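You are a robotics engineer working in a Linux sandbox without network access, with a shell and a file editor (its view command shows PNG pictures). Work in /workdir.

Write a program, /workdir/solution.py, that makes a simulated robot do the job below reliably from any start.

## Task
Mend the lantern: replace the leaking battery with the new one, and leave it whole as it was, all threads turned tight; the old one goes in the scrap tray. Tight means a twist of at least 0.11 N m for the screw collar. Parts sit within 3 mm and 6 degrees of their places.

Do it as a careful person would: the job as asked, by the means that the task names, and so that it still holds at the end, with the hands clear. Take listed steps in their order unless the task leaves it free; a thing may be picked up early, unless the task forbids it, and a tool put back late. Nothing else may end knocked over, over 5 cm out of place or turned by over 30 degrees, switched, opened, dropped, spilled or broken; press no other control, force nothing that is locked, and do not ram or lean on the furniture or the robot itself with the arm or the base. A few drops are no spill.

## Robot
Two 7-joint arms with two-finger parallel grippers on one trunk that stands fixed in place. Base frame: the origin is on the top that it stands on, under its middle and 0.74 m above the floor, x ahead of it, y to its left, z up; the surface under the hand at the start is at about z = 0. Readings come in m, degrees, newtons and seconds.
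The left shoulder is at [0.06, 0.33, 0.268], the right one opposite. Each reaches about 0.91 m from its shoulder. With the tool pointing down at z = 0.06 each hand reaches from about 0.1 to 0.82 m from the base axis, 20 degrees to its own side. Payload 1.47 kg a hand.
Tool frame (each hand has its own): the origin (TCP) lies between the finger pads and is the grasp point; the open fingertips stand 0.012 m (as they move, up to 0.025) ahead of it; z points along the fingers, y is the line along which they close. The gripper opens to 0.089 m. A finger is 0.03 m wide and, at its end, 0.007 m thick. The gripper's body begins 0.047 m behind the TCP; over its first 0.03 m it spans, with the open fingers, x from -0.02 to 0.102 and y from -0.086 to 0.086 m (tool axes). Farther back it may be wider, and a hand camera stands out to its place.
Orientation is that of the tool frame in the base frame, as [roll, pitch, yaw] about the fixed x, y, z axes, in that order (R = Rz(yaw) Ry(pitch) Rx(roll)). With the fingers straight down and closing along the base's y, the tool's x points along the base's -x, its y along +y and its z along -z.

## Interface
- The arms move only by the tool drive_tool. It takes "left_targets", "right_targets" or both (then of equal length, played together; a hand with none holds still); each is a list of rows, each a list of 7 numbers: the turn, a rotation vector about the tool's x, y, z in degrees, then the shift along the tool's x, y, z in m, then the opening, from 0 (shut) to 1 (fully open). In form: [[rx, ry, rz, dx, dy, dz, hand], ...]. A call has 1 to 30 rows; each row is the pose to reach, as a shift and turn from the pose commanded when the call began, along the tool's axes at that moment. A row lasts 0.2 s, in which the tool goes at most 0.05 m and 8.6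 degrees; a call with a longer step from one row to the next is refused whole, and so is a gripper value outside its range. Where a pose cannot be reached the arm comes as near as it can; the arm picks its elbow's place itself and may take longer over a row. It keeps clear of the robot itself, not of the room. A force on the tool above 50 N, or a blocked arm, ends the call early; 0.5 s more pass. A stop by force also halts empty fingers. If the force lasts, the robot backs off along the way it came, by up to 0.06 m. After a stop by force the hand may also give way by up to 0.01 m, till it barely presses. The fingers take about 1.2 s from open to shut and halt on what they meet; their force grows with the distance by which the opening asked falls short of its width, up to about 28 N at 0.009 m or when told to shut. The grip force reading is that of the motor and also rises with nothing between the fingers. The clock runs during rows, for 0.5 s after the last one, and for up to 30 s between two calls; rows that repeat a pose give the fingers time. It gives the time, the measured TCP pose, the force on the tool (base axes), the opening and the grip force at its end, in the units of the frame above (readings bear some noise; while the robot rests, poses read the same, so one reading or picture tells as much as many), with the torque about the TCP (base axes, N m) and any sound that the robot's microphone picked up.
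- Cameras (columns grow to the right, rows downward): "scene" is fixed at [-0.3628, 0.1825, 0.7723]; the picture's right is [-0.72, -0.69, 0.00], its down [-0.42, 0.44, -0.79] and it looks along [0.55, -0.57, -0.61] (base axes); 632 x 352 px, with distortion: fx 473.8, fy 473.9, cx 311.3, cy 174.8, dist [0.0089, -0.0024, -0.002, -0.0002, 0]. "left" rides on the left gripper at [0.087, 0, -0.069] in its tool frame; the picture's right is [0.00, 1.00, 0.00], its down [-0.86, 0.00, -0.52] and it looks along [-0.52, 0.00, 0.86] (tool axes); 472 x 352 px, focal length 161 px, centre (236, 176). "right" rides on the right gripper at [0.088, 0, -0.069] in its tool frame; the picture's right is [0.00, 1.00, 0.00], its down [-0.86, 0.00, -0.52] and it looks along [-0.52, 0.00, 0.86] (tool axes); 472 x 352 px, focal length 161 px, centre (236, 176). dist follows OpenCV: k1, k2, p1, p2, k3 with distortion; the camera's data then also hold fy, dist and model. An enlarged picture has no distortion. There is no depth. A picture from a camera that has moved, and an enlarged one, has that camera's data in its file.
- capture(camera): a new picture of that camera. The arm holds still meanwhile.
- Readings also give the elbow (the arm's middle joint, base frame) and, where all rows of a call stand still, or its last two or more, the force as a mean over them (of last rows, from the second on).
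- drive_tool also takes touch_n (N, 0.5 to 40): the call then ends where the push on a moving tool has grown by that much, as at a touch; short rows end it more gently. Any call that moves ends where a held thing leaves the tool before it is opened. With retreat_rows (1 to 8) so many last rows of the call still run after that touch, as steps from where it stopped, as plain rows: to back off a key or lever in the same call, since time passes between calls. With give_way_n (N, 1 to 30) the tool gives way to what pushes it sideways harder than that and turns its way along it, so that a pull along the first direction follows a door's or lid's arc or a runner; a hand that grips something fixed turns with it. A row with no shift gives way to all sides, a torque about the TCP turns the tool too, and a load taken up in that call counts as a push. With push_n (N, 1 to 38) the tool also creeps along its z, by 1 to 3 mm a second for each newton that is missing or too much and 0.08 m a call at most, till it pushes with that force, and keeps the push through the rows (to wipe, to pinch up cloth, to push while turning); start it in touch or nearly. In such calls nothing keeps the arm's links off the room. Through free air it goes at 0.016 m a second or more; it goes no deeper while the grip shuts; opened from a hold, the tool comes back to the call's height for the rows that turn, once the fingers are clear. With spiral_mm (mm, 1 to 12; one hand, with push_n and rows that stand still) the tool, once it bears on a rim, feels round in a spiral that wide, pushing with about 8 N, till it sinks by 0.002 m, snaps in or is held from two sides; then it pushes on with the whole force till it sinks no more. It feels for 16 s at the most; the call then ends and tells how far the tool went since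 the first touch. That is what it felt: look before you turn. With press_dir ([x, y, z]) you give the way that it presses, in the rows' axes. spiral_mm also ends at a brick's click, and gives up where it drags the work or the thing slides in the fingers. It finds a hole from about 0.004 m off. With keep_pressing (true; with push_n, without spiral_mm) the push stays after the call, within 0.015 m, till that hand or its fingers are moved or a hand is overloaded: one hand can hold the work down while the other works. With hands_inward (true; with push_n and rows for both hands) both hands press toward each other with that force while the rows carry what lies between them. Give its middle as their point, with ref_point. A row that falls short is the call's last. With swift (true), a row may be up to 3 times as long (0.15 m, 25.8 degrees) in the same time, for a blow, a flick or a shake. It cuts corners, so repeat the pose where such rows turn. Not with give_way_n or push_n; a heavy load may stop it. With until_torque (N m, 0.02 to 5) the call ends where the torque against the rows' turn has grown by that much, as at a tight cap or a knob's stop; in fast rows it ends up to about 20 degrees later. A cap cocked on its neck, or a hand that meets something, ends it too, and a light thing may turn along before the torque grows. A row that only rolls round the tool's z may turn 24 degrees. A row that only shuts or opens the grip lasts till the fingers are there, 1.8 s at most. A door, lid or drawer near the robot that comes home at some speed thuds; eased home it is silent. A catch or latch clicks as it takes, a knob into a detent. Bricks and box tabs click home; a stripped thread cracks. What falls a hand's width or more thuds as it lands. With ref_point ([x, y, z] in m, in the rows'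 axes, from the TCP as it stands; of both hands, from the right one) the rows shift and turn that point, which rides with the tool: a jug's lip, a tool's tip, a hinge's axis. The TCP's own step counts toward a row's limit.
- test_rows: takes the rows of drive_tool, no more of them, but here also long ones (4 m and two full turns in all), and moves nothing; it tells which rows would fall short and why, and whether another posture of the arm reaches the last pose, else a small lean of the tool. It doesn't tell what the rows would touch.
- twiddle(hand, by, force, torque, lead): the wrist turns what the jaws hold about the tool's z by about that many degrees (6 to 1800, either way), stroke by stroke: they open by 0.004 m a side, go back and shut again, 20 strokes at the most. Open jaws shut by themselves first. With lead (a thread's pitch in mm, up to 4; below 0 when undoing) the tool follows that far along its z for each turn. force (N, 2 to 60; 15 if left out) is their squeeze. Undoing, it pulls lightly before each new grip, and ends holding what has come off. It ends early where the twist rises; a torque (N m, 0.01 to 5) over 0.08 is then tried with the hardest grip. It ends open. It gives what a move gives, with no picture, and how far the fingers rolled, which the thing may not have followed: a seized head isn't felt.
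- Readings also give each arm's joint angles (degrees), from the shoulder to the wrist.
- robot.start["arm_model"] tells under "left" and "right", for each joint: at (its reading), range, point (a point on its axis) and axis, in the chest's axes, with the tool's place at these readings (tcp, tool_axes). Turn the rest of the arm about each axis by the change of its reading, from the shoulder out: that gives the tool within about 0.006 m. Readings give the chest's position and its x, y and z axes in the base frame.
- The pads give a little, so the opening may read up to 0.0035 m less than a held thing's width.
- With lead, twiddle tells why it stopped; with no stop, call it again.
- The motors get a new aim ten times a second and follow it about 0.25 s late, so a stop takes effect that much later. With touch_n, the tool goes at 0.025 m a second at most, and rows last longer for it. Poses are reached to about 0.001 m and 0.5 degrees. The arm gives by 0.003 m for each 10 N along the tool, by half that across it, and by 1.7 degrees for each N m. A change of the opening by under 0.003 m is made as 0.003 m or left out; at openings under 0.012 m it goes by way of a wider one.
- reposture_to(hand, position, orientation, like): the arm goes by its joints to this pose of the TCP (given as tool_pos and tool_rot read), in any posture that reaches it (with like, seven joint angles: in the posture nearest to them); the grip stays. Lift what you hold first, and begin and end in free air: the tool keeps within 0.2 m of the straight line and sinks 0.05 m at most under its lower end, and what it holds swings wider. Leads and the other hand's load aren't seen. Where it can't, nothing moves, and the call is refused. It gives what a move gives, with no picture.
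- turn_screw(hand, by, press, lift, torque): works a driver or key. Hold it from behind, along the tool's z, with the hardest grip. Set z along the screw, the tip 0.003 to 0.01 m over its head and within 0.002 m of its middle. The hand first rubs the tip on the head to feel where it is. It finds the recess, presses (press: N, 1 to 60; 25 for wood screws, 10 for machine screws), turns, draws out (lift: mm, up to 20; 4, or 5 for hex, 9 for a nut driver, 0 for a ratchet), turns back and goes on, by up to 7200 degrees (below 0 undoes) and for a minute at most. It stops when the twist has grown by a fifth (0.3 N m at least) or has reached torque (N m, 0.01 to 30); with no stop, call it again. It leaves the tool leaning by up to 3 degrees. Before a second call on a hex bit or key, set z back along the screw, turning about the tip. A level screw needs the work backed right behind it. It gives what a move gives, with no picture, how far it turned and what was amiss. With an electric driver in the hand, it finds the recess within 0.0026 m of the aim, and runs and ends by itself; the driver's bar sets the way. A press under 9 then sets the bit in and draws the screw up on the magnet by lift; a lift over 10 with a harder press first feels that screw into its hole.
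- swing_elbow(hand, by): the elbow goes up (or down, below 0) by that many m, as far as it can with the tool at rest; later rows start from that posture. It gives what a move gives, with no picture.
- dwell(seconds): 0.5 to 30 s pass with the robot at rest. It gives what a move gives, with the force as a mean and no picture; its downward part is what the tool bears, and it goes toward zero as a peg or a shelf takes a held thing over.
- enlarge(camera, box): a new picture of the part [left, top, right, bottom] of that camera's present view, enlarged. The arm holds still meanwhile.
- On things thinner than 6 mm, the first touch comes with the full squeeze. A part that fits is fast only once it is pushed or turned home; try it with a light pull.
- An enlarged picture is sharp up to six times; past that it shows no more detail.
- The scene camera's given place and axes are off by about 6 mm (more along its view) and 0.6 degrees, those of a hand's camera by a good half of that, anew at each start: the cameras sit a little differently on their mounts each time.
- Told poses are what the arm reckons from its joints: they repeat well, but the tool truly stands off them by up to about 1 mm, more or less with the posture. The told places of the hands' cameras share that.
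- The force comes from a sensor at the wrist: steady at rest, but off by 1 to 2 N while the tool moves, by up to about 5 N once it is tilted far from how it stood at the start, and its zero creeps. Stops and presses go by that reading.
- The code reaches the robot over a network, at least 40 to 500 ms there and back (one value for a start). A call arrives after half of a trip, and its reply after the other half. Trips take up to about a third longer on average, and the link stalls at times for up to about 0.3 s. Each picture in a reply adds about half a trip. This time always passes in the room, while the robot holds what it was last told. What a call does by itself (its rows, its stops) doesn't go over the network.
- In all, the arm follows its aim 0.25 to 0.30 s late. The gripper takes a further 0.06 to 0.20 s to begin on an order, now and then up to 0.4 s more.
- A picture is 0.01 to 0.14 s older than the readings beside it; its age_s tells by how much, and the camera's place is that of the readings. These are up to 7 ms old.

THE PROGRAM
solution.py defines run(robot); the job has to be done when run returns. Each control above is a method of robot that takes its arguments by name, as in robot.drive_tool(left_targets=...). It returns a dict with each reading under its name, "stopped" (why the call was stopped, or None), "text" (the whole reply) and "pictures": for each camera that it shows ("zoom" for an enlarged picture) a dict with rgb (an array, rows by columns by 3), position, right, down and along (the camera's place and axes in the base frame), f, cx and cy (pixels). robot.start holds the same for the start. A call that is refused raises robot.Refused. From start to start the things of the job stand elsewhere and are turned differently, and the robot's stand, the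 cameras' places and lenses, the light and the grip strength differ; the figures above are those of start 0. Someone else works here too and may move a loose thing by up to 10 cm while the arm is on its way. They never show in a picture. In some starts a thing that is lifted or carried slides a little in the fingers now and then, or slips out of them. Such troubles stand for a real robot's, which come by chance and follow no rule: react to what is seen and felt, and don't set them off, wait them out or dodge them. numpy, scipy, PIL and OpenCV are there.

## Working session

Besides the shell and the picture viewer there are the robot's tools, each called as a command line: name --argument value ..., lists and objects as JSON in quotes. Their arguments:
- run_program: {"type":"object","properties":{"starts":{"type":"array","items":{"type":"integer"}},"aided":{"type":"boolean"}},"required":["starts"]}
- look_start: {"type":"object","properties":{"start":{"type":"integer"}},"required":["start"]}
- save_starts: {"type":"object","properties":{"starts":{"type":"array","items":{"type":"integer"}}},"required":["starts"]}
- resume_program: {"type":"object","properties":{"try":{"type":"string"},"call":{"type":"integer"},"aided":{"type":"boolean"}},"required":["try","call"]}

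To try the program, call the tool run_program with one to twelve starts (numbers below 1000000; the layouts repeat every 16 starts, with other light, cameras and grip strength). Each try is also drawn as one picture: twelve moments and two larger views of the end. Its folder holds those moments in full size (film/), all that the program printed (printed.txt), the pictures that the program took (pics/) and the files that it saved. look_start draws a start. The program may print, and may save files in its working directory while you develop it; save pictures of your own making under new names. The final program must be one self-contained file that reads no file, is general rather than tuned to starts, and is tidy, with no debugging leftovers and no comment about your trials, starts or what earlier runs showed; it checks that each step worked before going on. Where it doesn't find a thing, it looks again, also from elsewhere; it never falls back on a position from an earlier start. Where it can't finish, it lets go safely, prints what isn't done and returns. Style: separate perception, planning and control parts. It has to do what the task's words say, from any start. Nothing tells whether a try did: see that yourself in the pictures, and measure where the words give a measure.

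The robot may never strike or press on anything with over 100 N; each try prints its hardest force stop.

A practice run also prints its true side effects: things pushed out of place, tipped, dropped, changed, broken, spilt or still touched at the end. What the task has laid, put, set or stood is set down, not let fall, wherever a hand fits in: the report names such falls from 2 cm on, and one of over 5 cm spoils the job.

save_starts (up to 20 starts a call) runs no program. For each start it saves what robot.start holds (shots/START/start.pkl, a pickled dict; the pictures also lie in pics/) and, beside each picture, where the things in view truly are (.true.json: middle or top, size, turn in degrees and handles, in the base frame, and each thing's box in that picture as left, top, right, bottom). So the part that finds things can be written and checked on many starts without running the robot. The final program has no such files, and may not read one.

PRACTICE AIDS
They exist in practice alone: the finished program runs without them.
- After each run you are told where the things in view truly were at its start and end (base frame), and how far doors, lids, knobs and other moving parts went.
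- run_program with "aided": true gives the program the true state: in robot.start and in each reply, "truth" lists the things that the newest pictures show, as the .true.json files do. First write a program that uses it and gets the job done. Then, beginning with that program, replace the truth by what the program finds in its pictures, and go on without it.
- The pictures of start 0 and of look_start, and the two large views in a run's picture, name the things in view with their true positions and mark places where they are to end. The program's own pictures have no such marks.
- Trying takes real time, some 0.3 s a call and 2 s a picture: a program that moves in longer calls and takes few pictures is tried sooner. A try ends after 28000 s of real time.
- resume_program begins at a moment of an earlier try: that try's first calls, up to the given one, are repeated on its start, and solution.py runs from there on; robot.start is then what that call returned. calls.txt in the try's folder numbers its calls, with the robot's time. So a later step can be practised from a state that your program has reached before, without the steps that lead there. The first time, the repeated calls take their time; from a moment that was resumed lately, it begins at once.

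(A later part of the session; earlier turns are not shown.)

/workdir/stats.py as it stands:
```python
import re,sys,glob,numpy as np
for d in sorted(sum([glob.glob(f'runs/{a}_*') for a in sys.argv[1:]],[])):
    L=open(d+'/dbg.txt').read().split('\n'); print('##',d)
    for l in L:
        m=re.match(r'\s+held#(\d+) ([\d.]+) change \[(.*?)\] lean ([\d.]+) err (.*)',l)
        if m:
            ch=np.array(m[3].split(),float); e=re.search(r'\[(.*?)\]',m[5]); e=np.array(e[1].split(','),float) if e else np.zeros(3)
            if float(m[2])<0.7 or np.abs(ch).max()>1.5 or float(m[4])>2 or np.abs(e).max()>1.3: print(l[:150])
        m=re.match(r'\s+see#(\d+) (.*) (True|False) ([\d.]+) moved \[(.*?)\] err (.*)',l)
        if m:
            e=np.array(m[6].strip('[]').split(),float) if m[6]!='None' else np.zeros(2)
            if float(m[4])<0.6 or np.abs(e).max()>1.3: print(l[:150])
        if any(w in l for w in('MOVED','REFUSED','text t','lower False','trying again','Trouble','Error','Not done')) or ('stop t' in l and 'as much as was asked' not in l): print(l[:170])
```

run_program --starts '[50,52,53,54,55,56,57,58,59,60,61,62]' --aided true

```text
start 50: the program ran to its end; ended at 723 s after 377 calls; force stops 0; side effects: none; picture: runs/019_start50/film.png
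truly, at the start (base frame, m): lantern base middle [0.298, 0.323, 0.026], turned 129.0 degrees; new battery middle [0.149, 0.561, 0.031], turned -179.0 degrees; reflector middle [0.298, 0.323, 0.081], turned 129.0 degrees; lantern globe middle [0.298, 0.323, 0.094], turned 129.0 degrees; screw collar middle [0.298, 0.323, 0.057], turned 129.0 degrees; lantern hood middle [0.298, 0.323, 0.134], turned 129.0 degrees; scrap tray top [0.163, 0.465, 0.004], turned -171.0 degrees; clothes peg middle [0.315, 0.05, 0.008], turned 160.0 degrees; clothes peg middle [0.215, 0.06, 0.008], turned -158.0 degrees; scrap tray middle [0.163, 0.465, 0.015], turned -171.0 degrees; teal t-shirt middle [0.173, -0.18, 0.022], its own corners (two of the hem, then the upper outer ends) [[0.223, -0.157, 0.003], [0.169, -0.186, 0.002], [0.141, -0.118, 0.001], [0.217, -0.295, 0.002]], the middle of its top edge [0.128, -0.215, 0.002], 22% lying open; torch box middle [0.305, 0.72, 0.019], turned 178.0 degrees
truly, at the end (base frame, m): lantern base middle [0.299, 0.323, 0.026], turned 122.0 degrees; new battery middle [0.298, 0.322, 0.039], turned 105.0 degrees; lamp unit middle [0.298, 0.323, 0.082], turned 124.0 degrees; seal ring middle [0.299, 0.323, 0.059], turned 123.0 degrees; reflector middle [0.298, 0.322, 0.081], turned 123.0 degrees; lantern globe middle [0.299, 0.323, 0.094], turned 123.0 degrees; screw collar middle [0.299, 0.323, 0.057], turned 142.0 degrees; lantern hood middle [0.299, 0.323, 0.134], turned 123.0 degrees; leaking battery middle [0.162, 0.461, 0.035], turned -176.0 degrees; scrap tray top [0.163, 0.465, 0.004], turned -171.0 degrees; teal t-shirt middle [0.173, -0.18, 0.022], its own corners (two of the hem, then the upper outer ends) [[0.223, -0.157,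 0.003], [0.169, -0.186, 0.002], [0.141, -0.118, 0.001], [0.217, -0.295, 0.002]], the middle of its top edge [0.128, -0.215, 0.002], 22% lying open; scrap tray middle [0.163, 0.465, 0.015], turned -171.0 degrees; clothes peg middle [0.315, 0.05, 0.008], turned 160.0 degrees
truly, parts that move: brown carton left top flap turns from 90 (shut) to 0 (open) degrees: 0 at the start, 0 to 0 on the way, 0 at the end
['moved lantern hood', 'moved lamp unit', 'moved leaking battery', 'moved new battery', 'moved lamp unit', 'moved lantern hood'] [377] ['The lantern is mended.']

start 52: the program ran to its end; ended at 830 s after 401 calls; force stops 0; side effects: none; picture: runs/019_start52/film.png
truly, at the start (base frame, m): lantern base middle [0.204, -0.385, 0.026], turned -74.0 degrees; new battery middle [0.245, -0.546, 0.031], turned -164.0 degrees; lamp unit middle [0.204, -0.385, 0.082], turned -74.0 degrees; reflector middle [0.204, -0.385, 0.081], turned -74.0 degrees; lantern globe middle [0.204, -0.385, 0.094], turned -74.0 degrees; screw collar middle [0.204, -0.385, 0.057], turned -74.0 degrees; lantern hood middle [0.204, -0.385, 0.134], turned -74.0 degrees; scrap tray top [0.065, -0.619, 0.004], turned -177.0 degrees; torch box middle [0.045, -0.77, 0.019], turned -2.0 degrees; cell box middle [0.18, -0.77, 0.012], turned 5.0 degrees; scrap tray middle [0.065, -0.619, 0.015], turned -177.0 degrees; candle box middle [0.05, -0.86, 0.015], turned 2.0 degrees; night lamp box middle [0.19, -0.86, 0.02], turned -4.0 degrees; peg tub middle [0.265, -0.21, 0.02], turned -86.0 degrees; lantern leaflet middle [0.438, -0.376, 0.133], turned -87.0 degrees; clothes peg middle [0.135, -0.11, 0.008], turned 22.0 degrees
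truly, at the end (base frame, m): lantern base middle [0.203, -0.385, 0.026], turned -76.0 degrees; lamp unit middle [0.203, -0.385, 0.082], turned -75.0 degrees; reflector middle [0.203, -0.385, 0.081], turned -76.0 degrees; lantern globe middle [0.203, -0.385, 0.094], turned -76.0 degrees; screw collar middle [0.203, -0.385, 0.057], turned -34.0 degrees; lantern hood middle [0.203, -0.385, 0.134], turned -76.0 degrees; leaking battery middle [0.065, -0.616, 0.035], turned -144.0 degrees; scrap tray top [0.065, -0.619, 0.004], turned -177.0 degrees; lantern leaflet middle [0.438, -0.376, 0.133], turned -87.0 degrees; peg tub middle [0.265, -0.21, 0.02], turned -86.0 degrees; teal t-shirt middle [0.177, 0.13, 0.022], its own corners (two of the hem, then the upper outer ends) [[0.126, 0.107, 0.003], [0.181, 0.136, 0.002], [0.209, 0.068, 0.001], [0.133, 0.245, 0.002]], the middle of its top edge [0.222, 0.165, 0.002], 22% lying open
truly, parts that move: brown carton left wall turns from 90 (shut) to 0 (open) degrees: 2 at the start, 2 to 2 on the way, 2 at the end; brown carton left bottom flap turns from 90 (shut) to 0 (open) degrees: 0 at the start, 0 to 0 on the way, 0 at the end
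['moved lantern hood', 'moved lamp unit', 'moved leaking battery', 'moved new battery', 'moved lamp unit', 'moved lantern hood'] [401] ['The lantern is mended.']

start 53: the program ran to its end; ended at 718 s after 386 calls; force stops 0; side effects: none; picture: runs/019_start53/film.png
truly, at the start (base frame, m): lantern base middle [0.217, 0.301, 0.026], turned 114.0 degrees; new battery middle [0.285, 0.427, 0.031], turned 90.0 degrees; lamp unit middle [0.217, 0.301, 0.082], turned 114.0 degrees; reflector middle [0.217, 0.301, 0.081], turned 114.0 degrees; lantern globe middle [0.217, 0.301, 0.094], turned 114.0 degrees; screw collar middle [0.217, 0.301, 0.057], turned 114.0 degrees; lantern hood middle [0.217, 0.301, 0.134], turned 114.0 degrees; scrap tray top [0.184, 0.507, 0.004], turned 176.0 degrees; cell box middle [0.17, 0.72, 0.012], turned -175.0 degrees; night lamp box middle [0.16, 0.81, 0.02], turned 176.0 degrees; torch box middle [0.305, 0.72, 0.019], turned 178.0 degrees; clothes peg middle [0.315, 0.05, 0.008], turned 160.0 degrees; candle box middle [0.3, 0.81, 0.015], turned -178.0 degrees; adaptor box middle [0.055, 0.84, 0.02], turned 94.0 degrees; scrap tray middle [0.184, 0.507, 0.015], turned 176.0 degrees; clothes peg middle [0.215, 0.06, 0.008], turned -158.0 degrees
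truly, at the end (base frame, m): lantern base middle [0.218, 0.301, 0.026], turned 109.0 degrees; new battery middle [0.218, 0.302, 0.039], turned 53.0 degrees; lamp unit middle [0.218, 0.301, 0.082], turned 113.0 degrees; seal ring middle [0.218, 0.301, 0.059], turned 116.0 degrees; reflector middle [0.217, 0.302, 0.081], turned 111.0 degrees; lantern globe middle [0.217, 0.301, 0.094], turned 109.0 degrees; screw collar middle [0.218, 0.301, 0.057], turned 149.0 degrees; lantern hood middle [0.217, 0.301, 0.134], turned 109.0 degrees; leaking battery middle [0.184, 0.502, 0.035], turned 180.0 degrees; scrap tray top [0.184, 0.507, 0.004], turned 176.0 degrees; teal t-shirt middle [0.173, -0.18, 0.022], its own corners (two of the hem, then the upper outer ends) [[0.224, -0.157, 0.003], [0.169, -0.186, 0.002], [0.141, -0.118, 0.001], [0.217, -0.295, 0.002]], the middle of its top edge [0.128, -0.215, 0.002], 22% lying open; scrap tray middle [0.184, 0.507, 0.015], turned 176.0 degrees; clothes peg middle [0.315, 0.05, 0.008], turned 160.0 degrees
truly, parts that move: brown carton left top flap turns from 90 (shut) to 0 (open) degrees: 0 at the start, 0 to 0 on the way, 0 at the end; brown carton left wall turns from 90 (shut) to 0 (open) degrees: 2 at the start, 2 to 2 on the way, 2 at the end
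['moved lantern hood', 'moved lamp unit', 'moved leaking battery', 'moved new battery', 'moved lamp unit', 'moved lantern hood'] [386] ['The lantern is mended.']

start 54: the program ran to its end; ended at 834 s after 384 calls; force stops 0; side effects: none; picture: runs/019_start54/film.png
truly, at the start (base frame, m): lantern base middle [0.224, -0.383, 0.026], turned -42.0 degrees; new battery middle [0.073, -0.454, 0.031], turned 114.0 degrees; lamp unit middle [0.224, -0.383, 0.082], turned -42.0 degrees; reflector middle [0.224, -0.383, 0.081], turned -42.0 degrees; lantern globe middle [0.224, -0.383, 0.094], turned -42.0 degrees; screw collar middle [0.224, -0.383, 0.057], turned -42.0 degrees; lantern hood middle [0.224, -0.383, 0.134], turned -42.0 degrees; scrap tray top [0.172, -0.561, 0.004], turned 80.0 degrees; torch box middle [0.045, -0.77, 0.019], turned -2.0 degrees; cell box middle [0.18, -0.77, 0.012], turned 5.0 degrees; candle box middle [0.05, -0.86, 0.015], turned 2.0 degrees; peg tub middle [0.265, -0.21, 0.02], turned -86.0 degrees; night lamp box middle [0.19, -0.86, 0.02], turned -4.0 degrees; scrap tray middle [0.172, -0.561, 0.015], turned 80.0 degrees; teal t-shirt middle [0.177, 0.13, 0.022], its own corners (two of the hem, then the upper outer ends) [[0.126, 0.107, 0.003], [0.181, 0.136, 0.002], [0.209, 0.068, 0.001], [0.133, 0.245, 0.002]], the middle of its top edge [0.222, 0.165, 0.002], 22% lying open; lantern leaflet middle [0.485, -0.395, 0.133], turned -88.0 degrees
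truly, at the end (base frame, m): lantern base middle [0.223, -0.383, 0.026], turned -47.0 degrees; lamp unit middle [0.222, -0.383, 0.082], turned -46.0 degrees; reflector middle [0.222, -0.383, 0.081], turned -46.0 degrees; lantern globe middle [0.222, -0.383, 0.094], turned -47.0 degrees; screw collar middle [0.223, -0.383, 0.057], turned -3.0 degrees; lantern hood middle [0.222, -0.383, 0.134], turned -47.0 degrees; leaking battery middle [0.17, -0.559, 0.035], turned -89.0 degrees; scrap tray top [0.172, -0.561, 0.004], turned 80.0 degrees; lantern leaflet middle [0.485, -0.395, 0.133], turned -88.0 degrees; peg tub middle [0.265, -0.21, 0.02], turned -86.0 degrees; teal t-shirt middle [0.177, 0.13, 0.022], its own corners (two of the hem, then the upper outer ends) [[0.126, 0.107, 0.003], [0.181, 0.136, 0.002], [0.209, 0.068, 0.001], [0.133, 0.245, 0.002]], the middle of its top edge [0.222, 0.165, 0.002], 22% lying open
['moved lantern hood', 'moved lamp unit', 'moved leaking battery', 'moved new battery', 'moved lamp unit', 'moved lantern hood'] [384] ['The lantern is mended.']

start 55: the program ran to its end; ended at 734 s after 376 calls; force stops 0; side effects: none; picture: runs/019_start55/film.png
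truly, at the start (base frame, m): lantern base middle [0.32, 0.479, 0.026], turned 81.0 degrees; new battery middle [0.241, 0.348, 0.031], turned 6.0 degrees; lamp unit middle [0.32, 0.479, 0.082], turned 81.0 degrees; reflector middle [0.32, 0.479, 0.081], turned 81.0 degrees; lantern globe middle [0.32, 0.479, 0.094], turned 81.0 degrees; screw collar middle [0.32, 0.479, 0.057], turned 81.0 degrees; lantern hood middle [0.32, 0.479, 0.134], turned 81.0 degrees; clothes peg middle [0.315, 0.05, 0.008], turned 160.0 degrees; scrap tray middle [0.167, 0.462, 0.015], turned -171.0 degrees; clothes peg middle [0.215, 0.06, 0.008], turned -158.0 degrees; torch box middle [0.305, 0.72, 0.019], turned 178.0 degrees; teal t-shirt middle [0.173, -0.18, 0.022], its own corners (two of the hem, then the upper outer ends) [[0.224, -0.157, 0.003], [0.169, -0.186, 0.002], [0.141, -0.118, 0.001], [0.217, -0.295, 0.002]], the middle of its top edge [0.128, -0.215, 0.002], 22% lying open
truly, at the end (base frame, m): lantern base middle [0.32, 0.479, 0.026], turned 79.0 degrees; new battery middle [0.321, 0.48, 0.039], turned 28.0 degrees; lamp unit middle [0.321, 0.479, 0.082], turned 81.0 degrees; seal ring middle [0.321, 0.479, 0.059], turned 81.0 degrees; reflector middle [0.321, 0.479, 0.081], turned 81.0 degrees; lantern globe middle [0.32, 0.479, 0.094], turned 79.0 degrees; screw collar middle [0.32, 0.479, 0.057], turned 106.0 degrees; lantern hood middle [0.32, 0.479, 0.134], turned 79.0 degrees; leaking battery middle [0.166, 0.459, 0.035], turned 105.0 degrees; scrap tray top [0.167, 0.462, 0.004], turned -171.0 degrees; teal t-shirt middle [0.173, -0.18, 0.022], its own corners (two of the hem, then the upper outer ends) [[0.224, -0.157, 0.003], [0.169, -0.186, 0.002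], [0.141, -0.118, 0.001], [0.217, -0.295, 0.002]], the middle of its top edge [0.128, -0.215, 0.002], 22% lying open; scrap tray middle [0.167, 0.462, 0.015], turned -171.0 degrees; clothes peg middle [0.315, 0.05, 0.008], turned 160.0 degrees
truly, parts that move: brown carton left top flap turns from 90 (shut) to 0 (open) degrees: 0 at the start, 0 to 0 on the way, 0 at the end
['moved lantern hood', 'moved lamp unit', 'moved leaking battery', 'moved new battery', 'moved lamp unit', 'moved lantern hood'] [376] ['The lantern is mended.']

start 56: the program ran to its end; ended at 524 s after 303 calls; force stops 0; side effects: none; picture: runs/019_start56/film.png
truly, at the start (base frame, m): lantern base middle [0.235, 0.305, 0.026], turned 67.0 degrees; new battery middle [0.296, 0.431, 0.031], turned -36.0 degrees; lamp unit middle [0.235, 0.305, 0.082], turned 67.0 degrees; reflector middle [0.235, 0.305, 0.081], turned 67.0 degrees; lantern globe middle [0.235, 0.305, 0.094], turned 67.0 degrees; screw collar middle [0.235, 0.305, 0.057], turned 67.0 degrees; lantern hood middle [0.235, 0.305, 0.134], turned 67.0 degrees; clothes peg middle [0.315, 0.05, 0.008], turned 160.0 degrees; torch box middle [0.305, 0.72, 0.019], turned 178.0 degrees; scrap tray middle [0.167, 0.457, 0.015], turned 89.0 degrees; clothes peg middle [0.215, 0.06, 0.008], turned -158.0 degrees; cell box middle [0.17, 0.72, 0.012], turned -175.0 degrees; candle box middle [0.3, 0.81, 0.015], turned -178.0 degrees; teal t-shirt middle [0.173, -0.18, 0.022], its own corners (two of the hem, then the upper outer ends) [[0.224, -0.157, 0.003], [0.169, -0.186, 0.002], [0.141, -0.118, 0.001], [0.217, -0.295, 0.002]], the middle of its top edge [0.128, -0.215, 0.002], 22% lying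 open
truly, at the end (base frame, m): lantern base middle [0.235, 0.305, 0.026], turned 67.0 degrees; new battery middle [0.226, 0.375, 0.016], turned -94.0 degrees; lamp unit middle [0.349, 0.358, 0.03], turned 81.0 degrees; seal ring middle [0.349, 0.359, 0.007], turned 81.0 degrees; reflector middle [0.349, 0.359, 0.029], turned 81.0 degrees; lantern globe middle [0.34, 0.202, 0.031], turned 51.0 degrees; screw collar middle [0.34, 0.202, 0.014], turned 75.0 degrees; lantern hood middle [0.34, 0.202, 0.071], turned 51.0 degrees; leaking battery middle [0.165, 0.455, 0.035], turned 128.0 degrees; scrap tray top [0.167, 0.457, 0.004], turned 89.0 degrees; teal t-shirt middle [0.173, -0.18, 0.022], its own corners (two of the hem, then the upper outer ends) [[0.224, -0.157, 0.003], [0.169, -0.186, 0.002], [0.141, -0.118, 0.001], [0.217, -0.295, 0.002]], the middle of its top edge [0.128, -0.215, 0.002], 22% lying open; scrap tray middle [0.167, 0.457, 0.015], turned 89.0 degrees; clothes peg middle [0.315, 0.05, 0.008], turned 160.0 degrees
truly, parts that move: brown carton left top flap turns from 90 (shut) to 0 (open) degrees: 0 at the start, 0 to 0 on the way, 0 at the end
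['moved lantern hood', 'moved lamp unit', 'moved leaking battery', 'moved new battery'] [303] ['the new battery has slipped out; trying again', 'Given up: the new battery cannot be found.', 'Not done: the new battery is not in the lantern; the lamp unit is not in the lantern; the top is not in the lantern; the collar is not tight.']

start 57: the program ran to its end; ended at 755 s after 386 calls; force stops 0; side effects: none; picture: runs/019_start57/film.png
truly, at the start (base frame, m): lantern base middle [0.278, -0.442, 0.026], turned -118.0 degrees; new battery middle [0.055, -0.597, 0.031], turned 52.0 degrees; lamp unit middle [0.278, -0.442, 0.082], turned -118.0 degrees; reflector middle [0.278, -0.442, 0.081], turned -118.0 degrees; lantern globe middle [0.278, -0.442, 0.094], turned -118.0 degrees; screw collar middle [0.278, -0.442, 0.057], turned -118.0 degrees; lantern hood middle [0.278, -0.442, 0.134], turned -118.0 degrees; scrap tray top [0.053, -0.472, 0.004], turned -166.0 degrees; torch box middle [0.045, -0.77, 0.019], turned -2.0 degrees; cell box middle [0.18, -0.77, 0.012], turned 5.0 degrees; candle box middle [0.05, -0.86, 0.015], turned 2.0 degrees; night lamp box middle [0.19, -0.86, 0.02], turned -4.0 degrees; peg tub middle [0.265, -0.21, 0.02], turned -86.0 degrees; scrap tray middle [0.053, -0.472, 0.015], turned -166.0 degrees; adaptor box middle [0.295, -0.89, 0.02], turned -86.0 degrees
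truly, at the end (base frame, m): lantern base middle [0.277, -0.441, 0.026], turned -122.0 degrees; lamp unit middle [0.277, -0.441, 0.082], turned -123.0 degrees; reflector middle [0.277, -0.441, 0.081], turned -122.0 degrees; lantern globe middle [0.277, -0.442, 0.094], turned -122.0 degrees; screw collar middle [0.277, -0.441, 0.057], turned -104.0 degrees; lantern hood middle [0.277, -0.442, 0.134], turned -122.0 degrees; leaking battery middle [0.052, -0.469, 0.035], turned 176.0 degrees; scrap tray top [0.053, -0.472, 0.004], turned -166.0 degrees; lantern leaflet middle [0.472, -0.442, 0.133], turned -86.0 degrees; peg tub middle [0.265, -0.21, 0.02], turned -86.0 degrees; teal t-shirt middle [0.177, 0.13, 0.022], its own corners (two of the hem, then the upper outer ends) [[0.126, 0.107, 0.003], [0.181, 0.136, 0.002], [0.209, 0.068, 0.001], [0.133, 0.245, 0.002]], the middle of its top edge [0.222, 0.165, 0.002], 22% lying open
['moved lantern hood', 'moved lamp unit', 'moved leaking battery', 'moved new battery', 'moved lamp unit', 'moved lantern hood'] [386] ['The lantern is mended.']

start 58: the program ran to its end; ended at 705 s after 378 calls; force stops 0; side effects: none; picture: runs/019_start58/film.png
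truly, at the start (base frame, m): lantern base middle [0.25, -0.432, 0.026], turned -102.0 degrees; new battery middle [-0.031, -0.517, 0.031], turned -90.0 degrees; lamp unit middle [0.25, -0.432, 0.082], turned -102.0 degrees; reflector middle [0.25, -0.432, 0.081], turned -102.0 degrees; lantern globe middle [0.25, -0.432, 0.094], turned -102.0 degrees; screw collar middle [0.25, -0.432, 0.057], turned -102.0 degrees; lantern hood middle [0.25, -0.432, 0.134], turned -102.0 degrees; scrap tray top [0.104, -0.577, 0.004], turned -37.0 degrees; torch box middle [0.045, -0.77, 0.019], turned -2.0 degrees; peg tub middle [0.265, -0.21, 0.02], turned -86.0 degrees; cell box middle [0.18, -0.77, 0.012], turned 5.0 degrees; candle box middle [0.05, -0.86, 0.015], turned 2.0 degrees; night lamp box middle [0.19, -0.86, 0.02], turned -4.0 degrees; scrap tray middle [0.104, -0.577, 0.015], turned -37.0 degrees; teal t-shirt middle [0.177, 0.13, 0.022], its own corners (two of the hem, then the upper outer ends) [[0.126, 0.107, 0.003], [0.181, 0.136, 0.002], [0.209, 0.068, 0.001], [0.133, 0.245, 0.002]], the middle of its top edge [0.222, 0.165, 0.002], 22% lying open; clothes peg middle [0.135, -0.11, 0.008], turned 22.0 degrees
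truly, at the end (base frame, m): lantern base middle [0.25, -0.433, 0.026], turned -102.0 degrees; lamp unit middle [0.249, -0.433, 0.082], turned -101.0 degrees; reflector middle [0.249, -0.434, 0.081], turned -101.0 degrees; lantern globe middle [0.25, -0.433, 0.094], turned -102.0 degrees; screw collar middle [0.25, -0.433, 0.057], turned -88.0 degrees; lantern hood middle [0.25, -0.433, 0.134], turned -102.0 degrees; leaking battery middle [0.106, -0.575, 0.035], turned -152.0 degrees; scrap tray top [0.104, -0.577, 0.004], turned -37.0 degrees; lantern leaflet middle [0.435, -0.371, 0.133], turned -92.0 degrees; peg tub middle [0.265, -0.21, 0.02], turned -86.0 degrees; teal t-shirt middle [0.177, 0.13, 0.022], its own corners (two of the hem, then the upper outer ends) [[0.126, 0.107, 0.003], [0.181, 0.136, 0.002], [0.209, 0.068, 0.001], [0.133, 0.245, 0.002]], the middle of its top edge [0.222, 0.165, 0.002], 22% lying open
['moved lantern hood', 'moved lamp unit', 'moved leaking battery', 'moved new battery', 'moved lamp unit', 'moved lantern hood'] [378] ['The lantern is mended.']

start 59: the program ran to its end; ended at 813 s after 376 calls; force stops 0; side effects: none; picture: runs/019_start59/film.png
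truly, at the start (base frame, m): lantern base middle [0.054, 0.497, 0.026], turned 41.0 degrees; new battery middle [0.175, 0.465, 0.031], turned 31.0 degrees; lamp unit middle [0.054, 0.497, 0.082], turned 41.0 degrees; reflector middle [0.054, 0.497, 0.081], turned 41.0 degrees; lantern globe middle [0.054, 0.497, 0.094], turned 41.0 degrees; screw collar middle [0.054, 0.497, 0.057], turned 41.0 degrees; lantern hood middle [0.054, 0.497, 0.134], turned 41.0 degrees; scrap tray top [0.299, 0.395, 0.004], turned 109.0 degrees; clothes peg middle [0.315, 0.05, 0.008], turned 160.0 degrees; adaptor box middle [0.055, 0.84, 0.02], turned 94.0 degrees; night lamp box middle [0.16, 0.81, 0.02], turned 176.0 degrees; cell box middle [0.17, 0.72, 0.012], turned -175.0 degrees; clothes peg middle [0.215, 0.06, 0.008], turned -158.0 degrees; carton leaflet middle [-0.154, 0.93, 0.133], turned 90.0 degrees; torch box middle [0.305, 0.72, 0.019], turned 178.0 degrees; candle box middle [0.3, 0.81, 0.015], turned -178.0 degrees
truly, at the end (base frame, m): lantern base middle [0.053, 0.498, 0.026], turned 37.0 degrees; new battery middle [0.053, 0.498, 0.039], turned 69.0 degrees; lamp unit middle [0.053, 0.498, 0.082], turned 38.0 degrees; seal ring middle [0.053, 0.498, 0.059], turned 38.0 degrees; reflector middle [0.053, 0.498, 0.081], turned 38.0 degrees; lantern globe middle [0.053, 0.498, 0.094], turned 37.0 degrees; screw collar middle [0.053, 0.498, 0.057], turned 62.0 degrees; lantern hood middle [0.053, 0.498, 0.134], turned 37.0 degrees; leaking battery middle [0.294, 0.393, 0.035], turned -35.0 degrees; scrap tray top [0.299, 0.395, 0.004], turned 109.0 degrees; scrap tray middle [0.299, 0.395, 0.015], turned 109.0 degrees; teal t-shirt middle [0.173, -0.18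, 0.022], its own corners (two of the hem, then the upper outer ends) [[0.223, -0.157, 0.003], [0.169, -0.186, 0.002], [0.141, -0.118, 0.001], [0.217, -0.295, 0.002]], the middle of its top edge [0.128, -0.215, 0.002], 22% lying open; clothes peg middle [0.315, 0.05, 0.008], turned 160.0 degrees
truly, parts that move: brown carton left top flap turns from 90 (shut) to 0 (open) degrees: 0 at the start, 0 to 0 on the way, 0 at the end; brown carton left wall turns from 90 (shut) to 0 (open) degrees: 2 at the start, 2 to 2 on the way, 2 at the end
['moved lantern hood', 'moved lamp unit', 'moved leaking battery', 'moved new battery', 'moved lamp unit', 'moved lantern hood'] [376] ['The lantern is mended.']

start 60: the program ran to its end; ended at 741 s after 395 calls; force stops 0; side effects: none; picture: runs/019_start60/film.png
truly, at the start (base frame, m): lantern base middle [0.258, -0.384, 0.026], turned -153.0 degrees; new battery middle [0.091, -0.605, 0.031], turned 107.0 degrees; reflector middle [0.258, -0.384, 0.081], turned -153.0 degrees; lantern globe middle [0.258, -0.384, 0.094], turned -153.0 degrees; screw collar middle [0.258, -0.384, 0.057], turned -153.0 degrees; lantern hood middle [0.258, -0.384, 0.134], turned -153.0 degrees; scrap tray top [0.024, -0.464, 0.004], turned -121.0 degrees; lantern leaflet middle [0.481, -0.432, 0.133], turned -95.0 degrees; peg tub middle [0.265, -0.21, 0.02], turned -86.0 degrees
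truly, at the end (base frame, m): lantern base middle [0.258, -0.385, 0.026], turned -152.0 degrees; lamp unit middle [0.258, -0.385, 0.082], turned -152.0 degrees; reflector middle [0.258, -0.384, 0.081], turned -152.0 degrees; lantern globe middle [0.258, -0.385, 0.094], turned -152.0 degrees; screw collar middle [0.258, -0.385, 0.057], turned -110.0 degrees; lantern hood middle [0.258, -0.385, 0.134], turned -152.0 degrees; leaking battery middle [0.026, -0.462, 0.035], turned 122.0 degrees; scrap tray top [0.024, -0.464, 0.004], turned -121.0 degrees; lantern leaflet middle [0.481, -0.432, 0.133], turned -95.0 degrees; peg tub middle [0.265, -0.21, 0.02], turned -86.0 degrees; teal t-shirt middle [0.177, 0.13, 0.022], its own corners (two of the hem, then the upper outer ends) [[0.126, 0.107, 0.003], [0.181, 0.136, 0.002], [0.209, 0.068, 0.001], [0.133, 0.245, 0.002]], the middle of its top edge [0.222, 0.165, 0.002], 22% lying open
truly, parts that move: brown carton left wall turns from 90 (shut) to 0 (open) degrees: 2 at the start, 2 to 2 on the way, 2 at the end
['moved lantern hood', 'moved lamp unit', 'moved leaking battery', 'moved new battery', 'moved lamp unit', 'moved lantern hood'] [395] ['The lantern is mended.']

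start 61: the program ran to its end; ended at 875 s after 387 calls; force stops 0; side effects: none; picture: runs/019_start61/film.png
truly, at the start (base frame, m): lantern base middle [0.082, -0.5, 0.026], turned -150.0 degrees; new battery middle [0.062, -0.621, 0.031], turned -26.0 degrees; lamp unit middle [0.082, -0.5, 0.082], turned -150.0 degrees; reflector middle [0.082, -0.5, 0.081], turned -150.0 degrees; lantern globe middle [0.082, -0.5, 0.094], turned -150.0 degrees; screw collar middle [0.082, -0.5, 0.057], turned -150.0 degrees; lantern hood middle [0.082, -0.5, 0.134], turned -150.0 degrees; scrap tray top [0.243, -0.426, 0.004], turned -44.0 degrees; torch box middle [0.045, -0.77, 0.019], turned -2.0 degrees; cell box middle [0.18, -0.77, 0.012], turned 5.0 degrees; candle box middle [0.05, -0.86, 0.015], turned 2.0 degrees; night lamp box middle [0.19, -0.86, 0.02], turned -4.0 degrees; peg tub middle [0.265, -0.21, 0.02], turned -86.0 degrees; clothes peg middle [0.135, -0.11, 0.008], turned 22.0 degrees; adaptor box middle [0.295, -0.89, 0.02], turned -86.0 degrees; teal t-shirt middle [0.177, 0.13, 0.022], its own corners (two of the hem, then the upper outer ends) [[0.126, 0.107, 0.003], [0.181, 0.136, 0.002], [0.209, 0.068, 0.001], [0.133, 0.245, 0.002]], the middle of its top edge [0.222, 0.165, 0.002], 22% lying open
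truly, at the end (base frame, m): lantern base middle [0.081, -0.5, 0.026], turned -155.0 degrees; lamp unit middle [0.081, -0.5, 0.082], turned -156.0 degrees; reflector middle [0.081, -0.499, 0.081], turned -155.0 degrees; lantern globe middle [0.08, -0.5, 0.094], turned -154.0 degrees; screw collar middle [0.081, -0.5, 0.057], turned -129.0 degrees; lantern hood middle [0.08, -0.5, 0.134], turned -154.0 degrees; leaking battery middle [0.241, -0.425, 0.035], turned -94.0 degrees; scrap tray top [0.243, -0.426, 0.004], turned -44.0 degrees; lantern leaflet middle [0.486, -0.436, 0.133], turned -98.0 degrees; peg tub middle [0.265, -0.21, 0.02], turned -86.0 degrees; scrap tray middle [0.243, -0.426, 0.015], turned -44.0 degrees; teal t-shirt middle [0.177, 0.13, 0.022], its own corners (two of the hem, then the upper outer ends) [[0.126, 0.107, 0.003], [0.181, 0.136, 0.002], [0.209, 0.068, 0.001], [0.133, 0.245, 0.002]], the middle of its top edge [0.222, 0.165, 0.002], 22% lying open
truly, parts that move: brown carton left wall turns from 90 (shut) to 0 (open) degrees: 2 at the start, 2 to 2 on the way, 2 at the end; brown carton left bottom flap turns from 90 (shut) to 0 (open) degrees: 0 at the start, 0 to 0 on the way, 0 at the end
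['moved lantern hood', 'moved lamp unit', 'moved leaking battery', 'moved new battery', 'moved lamp unit', 'moved lantern hood'] [387] ['The lantern is mended.']

start 62: the program ran to its end; ended at 744 s after 373 calls; force stops 0; side effects: none; picture: runs/019_start62/film.png
truly, at the start (base frame, m): lantern base middle [0.2, 0.38, 0.026], turned 97.0 degrees; new battery middle [0.342, 0.463, 0.031], turned -178.0 degrees; lamp unit middle [0.2, 0.38, 0.082], turned 97.0 degrees; reflector middle [0.2, 0.38, 0.081], turned 97.0 degrees; lantern globe middle [0.2, 0.38, 0.094], turned 97.0 degrees; screw collar middle [0.2, 0.38, 0.057], turned 97.0 degrees; lantern hood middle [0.2, 0.38, 0.134], turned 97.0 degrees; scrap tray top [0.267, 0.602, 0.004], turned 167.0 degrees; adaptor box middle [0.055, 0.84, 0.02], turned 94.0 degrees; cell box middle [0.17, 0.72, 0.012], turned -175.0 degrees; night lamp box middle [0.16, 0.81, 0.02], turned 176.0 degrees; clothes peg middle [0.315, 0.05, 0.008], turned 160.0 degrees; clothes peg middle [0.215, 0.06, 0.008], turned -158.0 degrees; torch box middle [0.305, 0.72, 0.019], turned 178.0 degrees; carton leaflet middle [-0.154, 0.93, 0.133], turned 90.0 degrees; scrap tray middle [0.267, 0.602, 0.015], turned 167.0 degrees
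truly, at the end (base frame, m): lantern base middle [0.2, 0.38, 0.026], turned 95.0 degrees; new battery middle [0.2, 0.38, 0.039], turned 174.0 degrees; lamp unit middle [0.2, 0.38, 0.082], turned 90.0 degrees; seal ring middle [0.2, 0.38, 0.059], turned 85.0 degrees; reflector middle [0.201, 0.38, 0.081], turned 92.0 degrees; lantern globe middle [0.201, 0.38, 0.094], turned 96.0 degrees; screw collar middle [0.2, 0.38, 0.057], turned 114.0 degrees; lantern hood middle [0.201, 0.38, 0.134], turned 96.0 degrees; leaking battery middle [0.264, 0.599, 0.035], turned 131.0 degrees; scrap tray top [0.267, 0.602, 0.004], turned 167.0 degrees; teal t-shirt middle [0.173, -0.18, 0.022], its own corners (two of the hem, then the upper outer ends) [[0.223, -0.157, 0.003], [0.169, -0.186, 0.002], [0.141, -0.118, 0.001], [0.217, -0.295, 0.002]], the middle of its top edge [0.128, -0.215, 0.002], 22% lying open; clothes peg middle [0.315, 0.05, 0.008], turned 160.0 degrees
truly, parts that move: brown carton left top flap turns from 90 (shut) to 0 (open) degrees: 0 at the start, 0 to 0 on the way, 0 at the end; brown carton left wall turns from 90 (shut) to 0 (open) degrees: 2 at the start, 2 to 2 on the way, 2 at the end
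['moved lantern hood', 'moved lamp unit', 'moved leaking battery', 'moved new battery', 'moved lamp unit', 'moved lantern hood'] [373] ['The lantern is mended.']
```

```bash
cd /workdir; python stats.py 019
```

```text
## runs/019_start50
   MOVED call 108 t=254 lantern hood [0.298 0.323 0.134] -> [0.298 0.322 0.142] tilt 0
   MOVED call 135 t=292 lamp unit [0.297 0.323 0.082] -> [0.297 0.323 0.089] tilt 0
   held#25 0.92 change [-0.5  1.9 -0.4] lean 0.3 err (array([-0.5, -0. , -0.4]), 0)
   MOVED call 162 t=327 leaking battery [0.298 0.323 0.039] -> [0.297 0.323 0.047] tilt 0
   MOVED call 190 t=360 new battery [0.149 0.562 0.031] -> [0.15  0.562 0.038] tilt 0
   MOVED call 221 t=398 lamp unit [0.325 0.178 0.03 ] -> [0.326 0.178 0.038] tilt 0
   MOVED call 253 t=435 lantern hood [0.344 0.462 0.071] -> [0.344 0.462 0.079] tilt 0
## runs/019_start52
   MOVED call 118 t=298 lantern hood [ 0.204 -0.385  0.134] -> [ 0.203 -0.385  0.142] tilt 0
   MOVED call 145 t=339 lamp unit [ 0.203 -0.385  0.082] -> [ 0.203 -0.385  0.09 ] tilt 0
   MOVED call 172 t=379 leaking battery [ 0.204 -0.385  0.039] -> [ 0.203 -0.385  0.047] tilt 0
   held#31 0.95 change [ 0.  -0.1  0. ] lean 2.2 err (array([0.3, 0.1, 0.2]), 2)
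   MOVED call 203 t=420 new battery [ 0.246 -0.546  0.031] -> [ 0.245 -0.545  0.039] tilt 0
   MOVED call 236 t=466 lamp unit [ 0.303 -0.619  0.03 ] -> [ 0.303 -0.618  0.037] tilt 0
   MOVED call 269 t=510 lantern hood [ 0.295 -0.465  0.071] -> [ 0.296 -0.465  0.079] tilt 0
## runs/019_start53
   MOVED call 113 t=254 lantern hood [0.217 0.3   0.134] -> [0.216 0.3   0.142] tilt 0
   MOVED call 140 t=291 lamp unit [0.217 0.299 0.082] -> [0.216 0.299 0.09 ] tilt 1
   held#25 0.94 change [-0.5 -2.  -0.4] lean 0.3 err (array([ 0.5,  0.1, -1.1]), 1)
   MOVED call 167 t=324 leaking battery [0.217 0.301 0.039] -> [0.217 0.301 0.046] tilt 0
   MOVED call 197 t=361 new battery [0.285 0.426 0.031] -> [0.285 0.427 0.039] tilt 0
   MOVED call 233 t=400 lamp unit [0.357 0.344 0.03 ] -> [0.356 0.344 0.037] tilt 0
   MOVED call 266 t=439 lantern hood [0.342 0.226 0.071] -> [0.342 0.226 0.079] tilt 0
## runs/019_start54
   MOVED call 114 t=304 lantern hood [ 0.224 -0.383  0.134] -> [ 0.223 -0.382  0.142] tilt 0
   MOVED call 138 t=345 lamp unit [ 0.223 -0.383  0.082] -> [ 0.223 -0.383  0.09 ] tilt 0
   MOVED call 163 t=384 leaking battery [ 0.223 -0.383  0.039] -> [ 0.223 -0.383  0.046] tilt 0
   MOVED call 194 t=427 new battery [ 0.073 -0.454  0.031] -> [ 0.073 -0.455  0.039] tilt 0
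   MOVED call 229 t=476 lamp unit [ 0.324 -0.611  0.03 ] -> [ 0.324 -0.611  0.038] tilt 0
   MOVED call 264 t=524 lantern hood [ 0.315 -0.49   0.071] -> [ 0.316 -0.491  0.079] tilt 0
## runs/019_start55
   MOVED call 110 t=264 lantern hood [0.32  0.479 0.134] -> [0.32  0.479 0.142] tilt 0
   MOVED call 134 t=299 lamp unit [0.32  0.479 0.082] -> [0.32  0.479 0.089] tilt 0
   MOVED call 158 t=335 leaking battery [0.321 0.479 0.039] -> [0.321 0.479 0.046] tilt 0
   MOVED call 187 t=370 new battery [0.241 0.348 0.031] -> [0.242 0.348 0.039] tilt 0
   MOVED call 224 t=412 lamp unit [0.269 0.222 0.03 ] -> [0.269 0.222 0.038] tilt 0
   MOVED call 257 t=452 lantern hood [0.352 0.318 0.071] -> [0.352 0.318 0.079] tilt 1
## runs/019_start56
   MOVED call 110 t=270 lantern hood [0.235 0.305 0.134] -> [0.235 0.305 0.142] tilt 0
   MOVED call 134 t=308 lamp unit [0.235 0.305 0.082] -> [0.235 0.304 0.09 ] tilt 0
   held#26 0.95 change [ 0.1 -0.1 -6.3] lean 0.2 err (array([-0.7,  0.5, -1.1]), 0)
   MOVED call 159 t=342 leaking battery [0.235 0.305 0.039] -> [0.235 0.304 0.047] tilt 0
   MOVED call 187 t=380 new battery [0.296 0.43  0.031] -> [0.296 0.43  0.039] tilt 0
   stop t=384 drive_tool stopped in row 13 (left hand): the held thing left the tool; the commanded pose is now the measured one
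the new battery has slipped out; trying again
   see#36 new battery False 0.16 moved [0. 0.] err [ 43.1 -28.2]
   see#38 new battery False 0.39 moved [ 37.5 -34.5] err [ 43.1 -28.2]
   see#39 new battery False 0.21 moved [0. 0.] err [ 43.1 -28.2]
   see#41 new battery False 0.26 moved [ 46. -30.] err [ 43.1 -28.2]
   see#42 new battery False 0.17 moved [0. 0.] err [ 43.1 -28.2]
   see#44 new battery False 0.29 moved [ 46. -34.] err [ 43.1 -28.2]
   see#52 new battery False 0.29 moved [0. 0.] err [-1.1  6.3]
   see#54 new battery False 0.34 moved [-2.7  2.7] err [-1.1  6.3]
   see#55 new battery False 0.23 moved [0. 0.] err [-1.1  6.3]
   see#57 new battery False 0.23 moved [ 4. -2.] err [-1.1  6.3]
   see#58 new battery False 0.25 moved [0. 0.] err [-1.1  6.3]
   see#60 new battery False 0.26 moved [  8. -10.] err [-1.1  6.3]
   see#68 new battery False 0.35 moved [0. 0.] err [0.8 7.1]
   see#70 new battery False 0.30 moved [1.3 2.7] err [0.8 7.1]
   see#71 new battery False 0.21 moved [0. 0.] err [0.8 7.1]
   see#73 new battery False 0.21 moved [ 4. -0.] err [0.8 7.1]
   see#74 new battery False 0.33 moved [0. 0.] err [0.8 7.1]
   see#76 new battery False 0.27 moved [10.7 -6.7] err [0.8 7.1]
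Not done: the new battery is not in the lantern; the lamp unit is not in the lantern; the top is not in the lantern; the collar is not tight.
## runs/019_start57
   MOVED call 109 t=262 lantern hood [ 0.277 -0.442  0.134] -> [ 0.277 -0.442  0.142] tilt 0
   MOVED call 136 t=302 lamp unit [ 0.277 -0.442  0.082] -> [ 0.277 -0.442  0.089] tilt 0
   MOVED call 163 t=338 leaking battery [ 0.277 -0.442  0.039] -> [ 0.278 -0.442  0.047] tilt 0
   MOVED call 194 t=376 new battery [ 0.055 -0.597  0.031] -> [ 0.054 -0.597  0.038] tilt 0
   held#35 0.89 change [ 0.5 -1.6 -2.6] lean 2.1 err (array([-0.1,  0.7, -0.4]), 2)
   MOVED call 230 t=421 lamp unit [ 0.149 -0.579  0.03 ] -> [ 0.149 -0.579  0.037] tilt 0
   MOVED call 263 t=461 lantern hood [ 0.248 -0.587  0.071] -> [ 0.248 -0.587  0.079] tilt 0
## runs/019_start58
   MOVED call 109 t=247 lantern hood [ 0.25  -0.433  0.134] -> [ 0.25  -0.434  0.141] tilt 0
   held#21 0.80 change [-0.3  0.2 -2. ] lean 0.1 err (array([-0.2, -0.1, -0.5]), 0)
   MOVED call 136 t=283 lamp unit [ 0.25  -0.434  0.082] -> [ 0.25  -0.434  0.089] tilt 0
   MOVED call 164 t=321 leaking battery [ 0.25  -0.433  0.039] -> [ 0.249 -0.433  0.046] tilt 0
   MOVED call 192 t=352 new battery [-0.031 -0.517  0.031] -> [-0.031 -0.516  0.038] tilt 0
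   MOVED call 224 t=391 lamp unit [ 0.323 -0.066  0.03 ] -> [ 0.324 -0.065  0.038] tilt 0
   MOVED call 260 t=433 lantern hood [ 0.268 -0.575  0.071] -> [ 0.268 -0.575  0.079] tilt 0
## runs/019_start59
   MOVED call 111 t=282 lantern hood [0.054 0.497 0.134] -> [0.054 0.498 0.142] tilt 0
   MOVED call 135 t=322 lamp unit [0.054 0.497 0.082] -> [0.054 0.497 0.089] tilt 0
   MOVED call 160 t=364 leaking battery [0.054 0.497 0.039] -> [0.055 0.497 0.046] tilt 0
   MOVED call 189 t=406 new battery [0.175 0.465 0.031] -> [0.175 0.465 0.039] tilt 0
   MOVED call 222 t=453 lamp unit [0.296 0.558 0.03 ] -> [0.297 0.559 0.038] tilt 0
   MOVED call 255 t=502 lantern hood [0.172 0.566 0.071] -> [0.171 0.566 0.079] tilt 0
## runs/019_start60
   MOVED call 117 t=274 lantern hood [ 0.258 -0.385  0.134] -> [ 0.258 -0.385  0.142] tilt 0
   MOVED call 143 t=309 lamp unit [ 0.258 -0.385  0.082] -> [ 0.257 -0.385  0.09 ] tilt 0
   MOVED call 170 t=342 leaking battery [ 0.258 -0.384  0.039] -> [ 0.258 -0.384  0.046] tilt 0
   MOVED call 198 t=374 new battery [ 0.091 -0.605  0.031] -> [ 0.092 -0.606  0.038] tilt 0
   held#35 0.99 change [ 0.2 -0.3 -2.3] lean 0.0 err (array([ 0. , -0.5,  0. ]), 0)
   MOVED call 229 t=409 lamp unit [ 0.163 -0.535  0.03 ] -> [ 0.163 -0.534  0.037] tilt 0
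   MOVED call 261 t=442 lantern hood [ 0.28  -0.531  0.071] -> [ 0.28  -0.531  0.078] tilt 0
## runs/019_start61
   MOVED call 111 t=299 lantern hood [ 0.081 -0.5    0.134] -> [ 0.081 -0.5    0.142] tilt 0
   MOVED call 138 t=349 lamp unit [ 0.081 -0.5    0.082] -> [ 0.081 -0.5    0.09 ] tilt 0
   MOVED call 166 t=397 leaking battery [ 0.081 -0.5    0.039] -> [ 0.081 -0.5    0.047] tilt 0
   MOVED call 198 t=448 new battery [ 0.062 -0.621  0.031] -> [ 0.062 -0.62   0.039] tilt 0
   MOVED call 233 t=499 lamp unit [ 0.287 -0.574  0.03 ] -> [ 0.286 -0.574  0.037] tilt 0
   MOVED call 267 t=552 lantern hood [ 0.179 -0.611  0.071] -> [ 0.179 -0.61   0.079] tilt 0
## runs/019_start62
   MOVED call 111 t=266 lantern hood [0.199 0.38  0.134] -> [0.199 0.38  0.142] tilt 0
   MOVED call 135 t=303 lamp unit [0.199 0.38  0.082] -> [0.199 0.38  0.089] tilt 0
   held#25 0.95 change [-0.  -0.7 -3.1] lean 0.5 err (array([-0.5,  0. , -0.6]), 1)
   MOVED call 159 t=337 leaking battery [0.2   0.379 0.039] -> [0.2   0.38  0.047] tilt 0
   MOVED call 190 t=376 new battery [0.342 0.463 0.031] -> [0.342 0.463 0.038] tilt 0
   MOVED call 223 t=418 lamp unit [0.104 0.559 0.03 ] -> [0.104 0.559 0.038] tilt 0
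   MOVED call 259 t=461 lantern hood [0.316 0.29  0.071] -> [0.316 0.29  0.079] tilt 0
```

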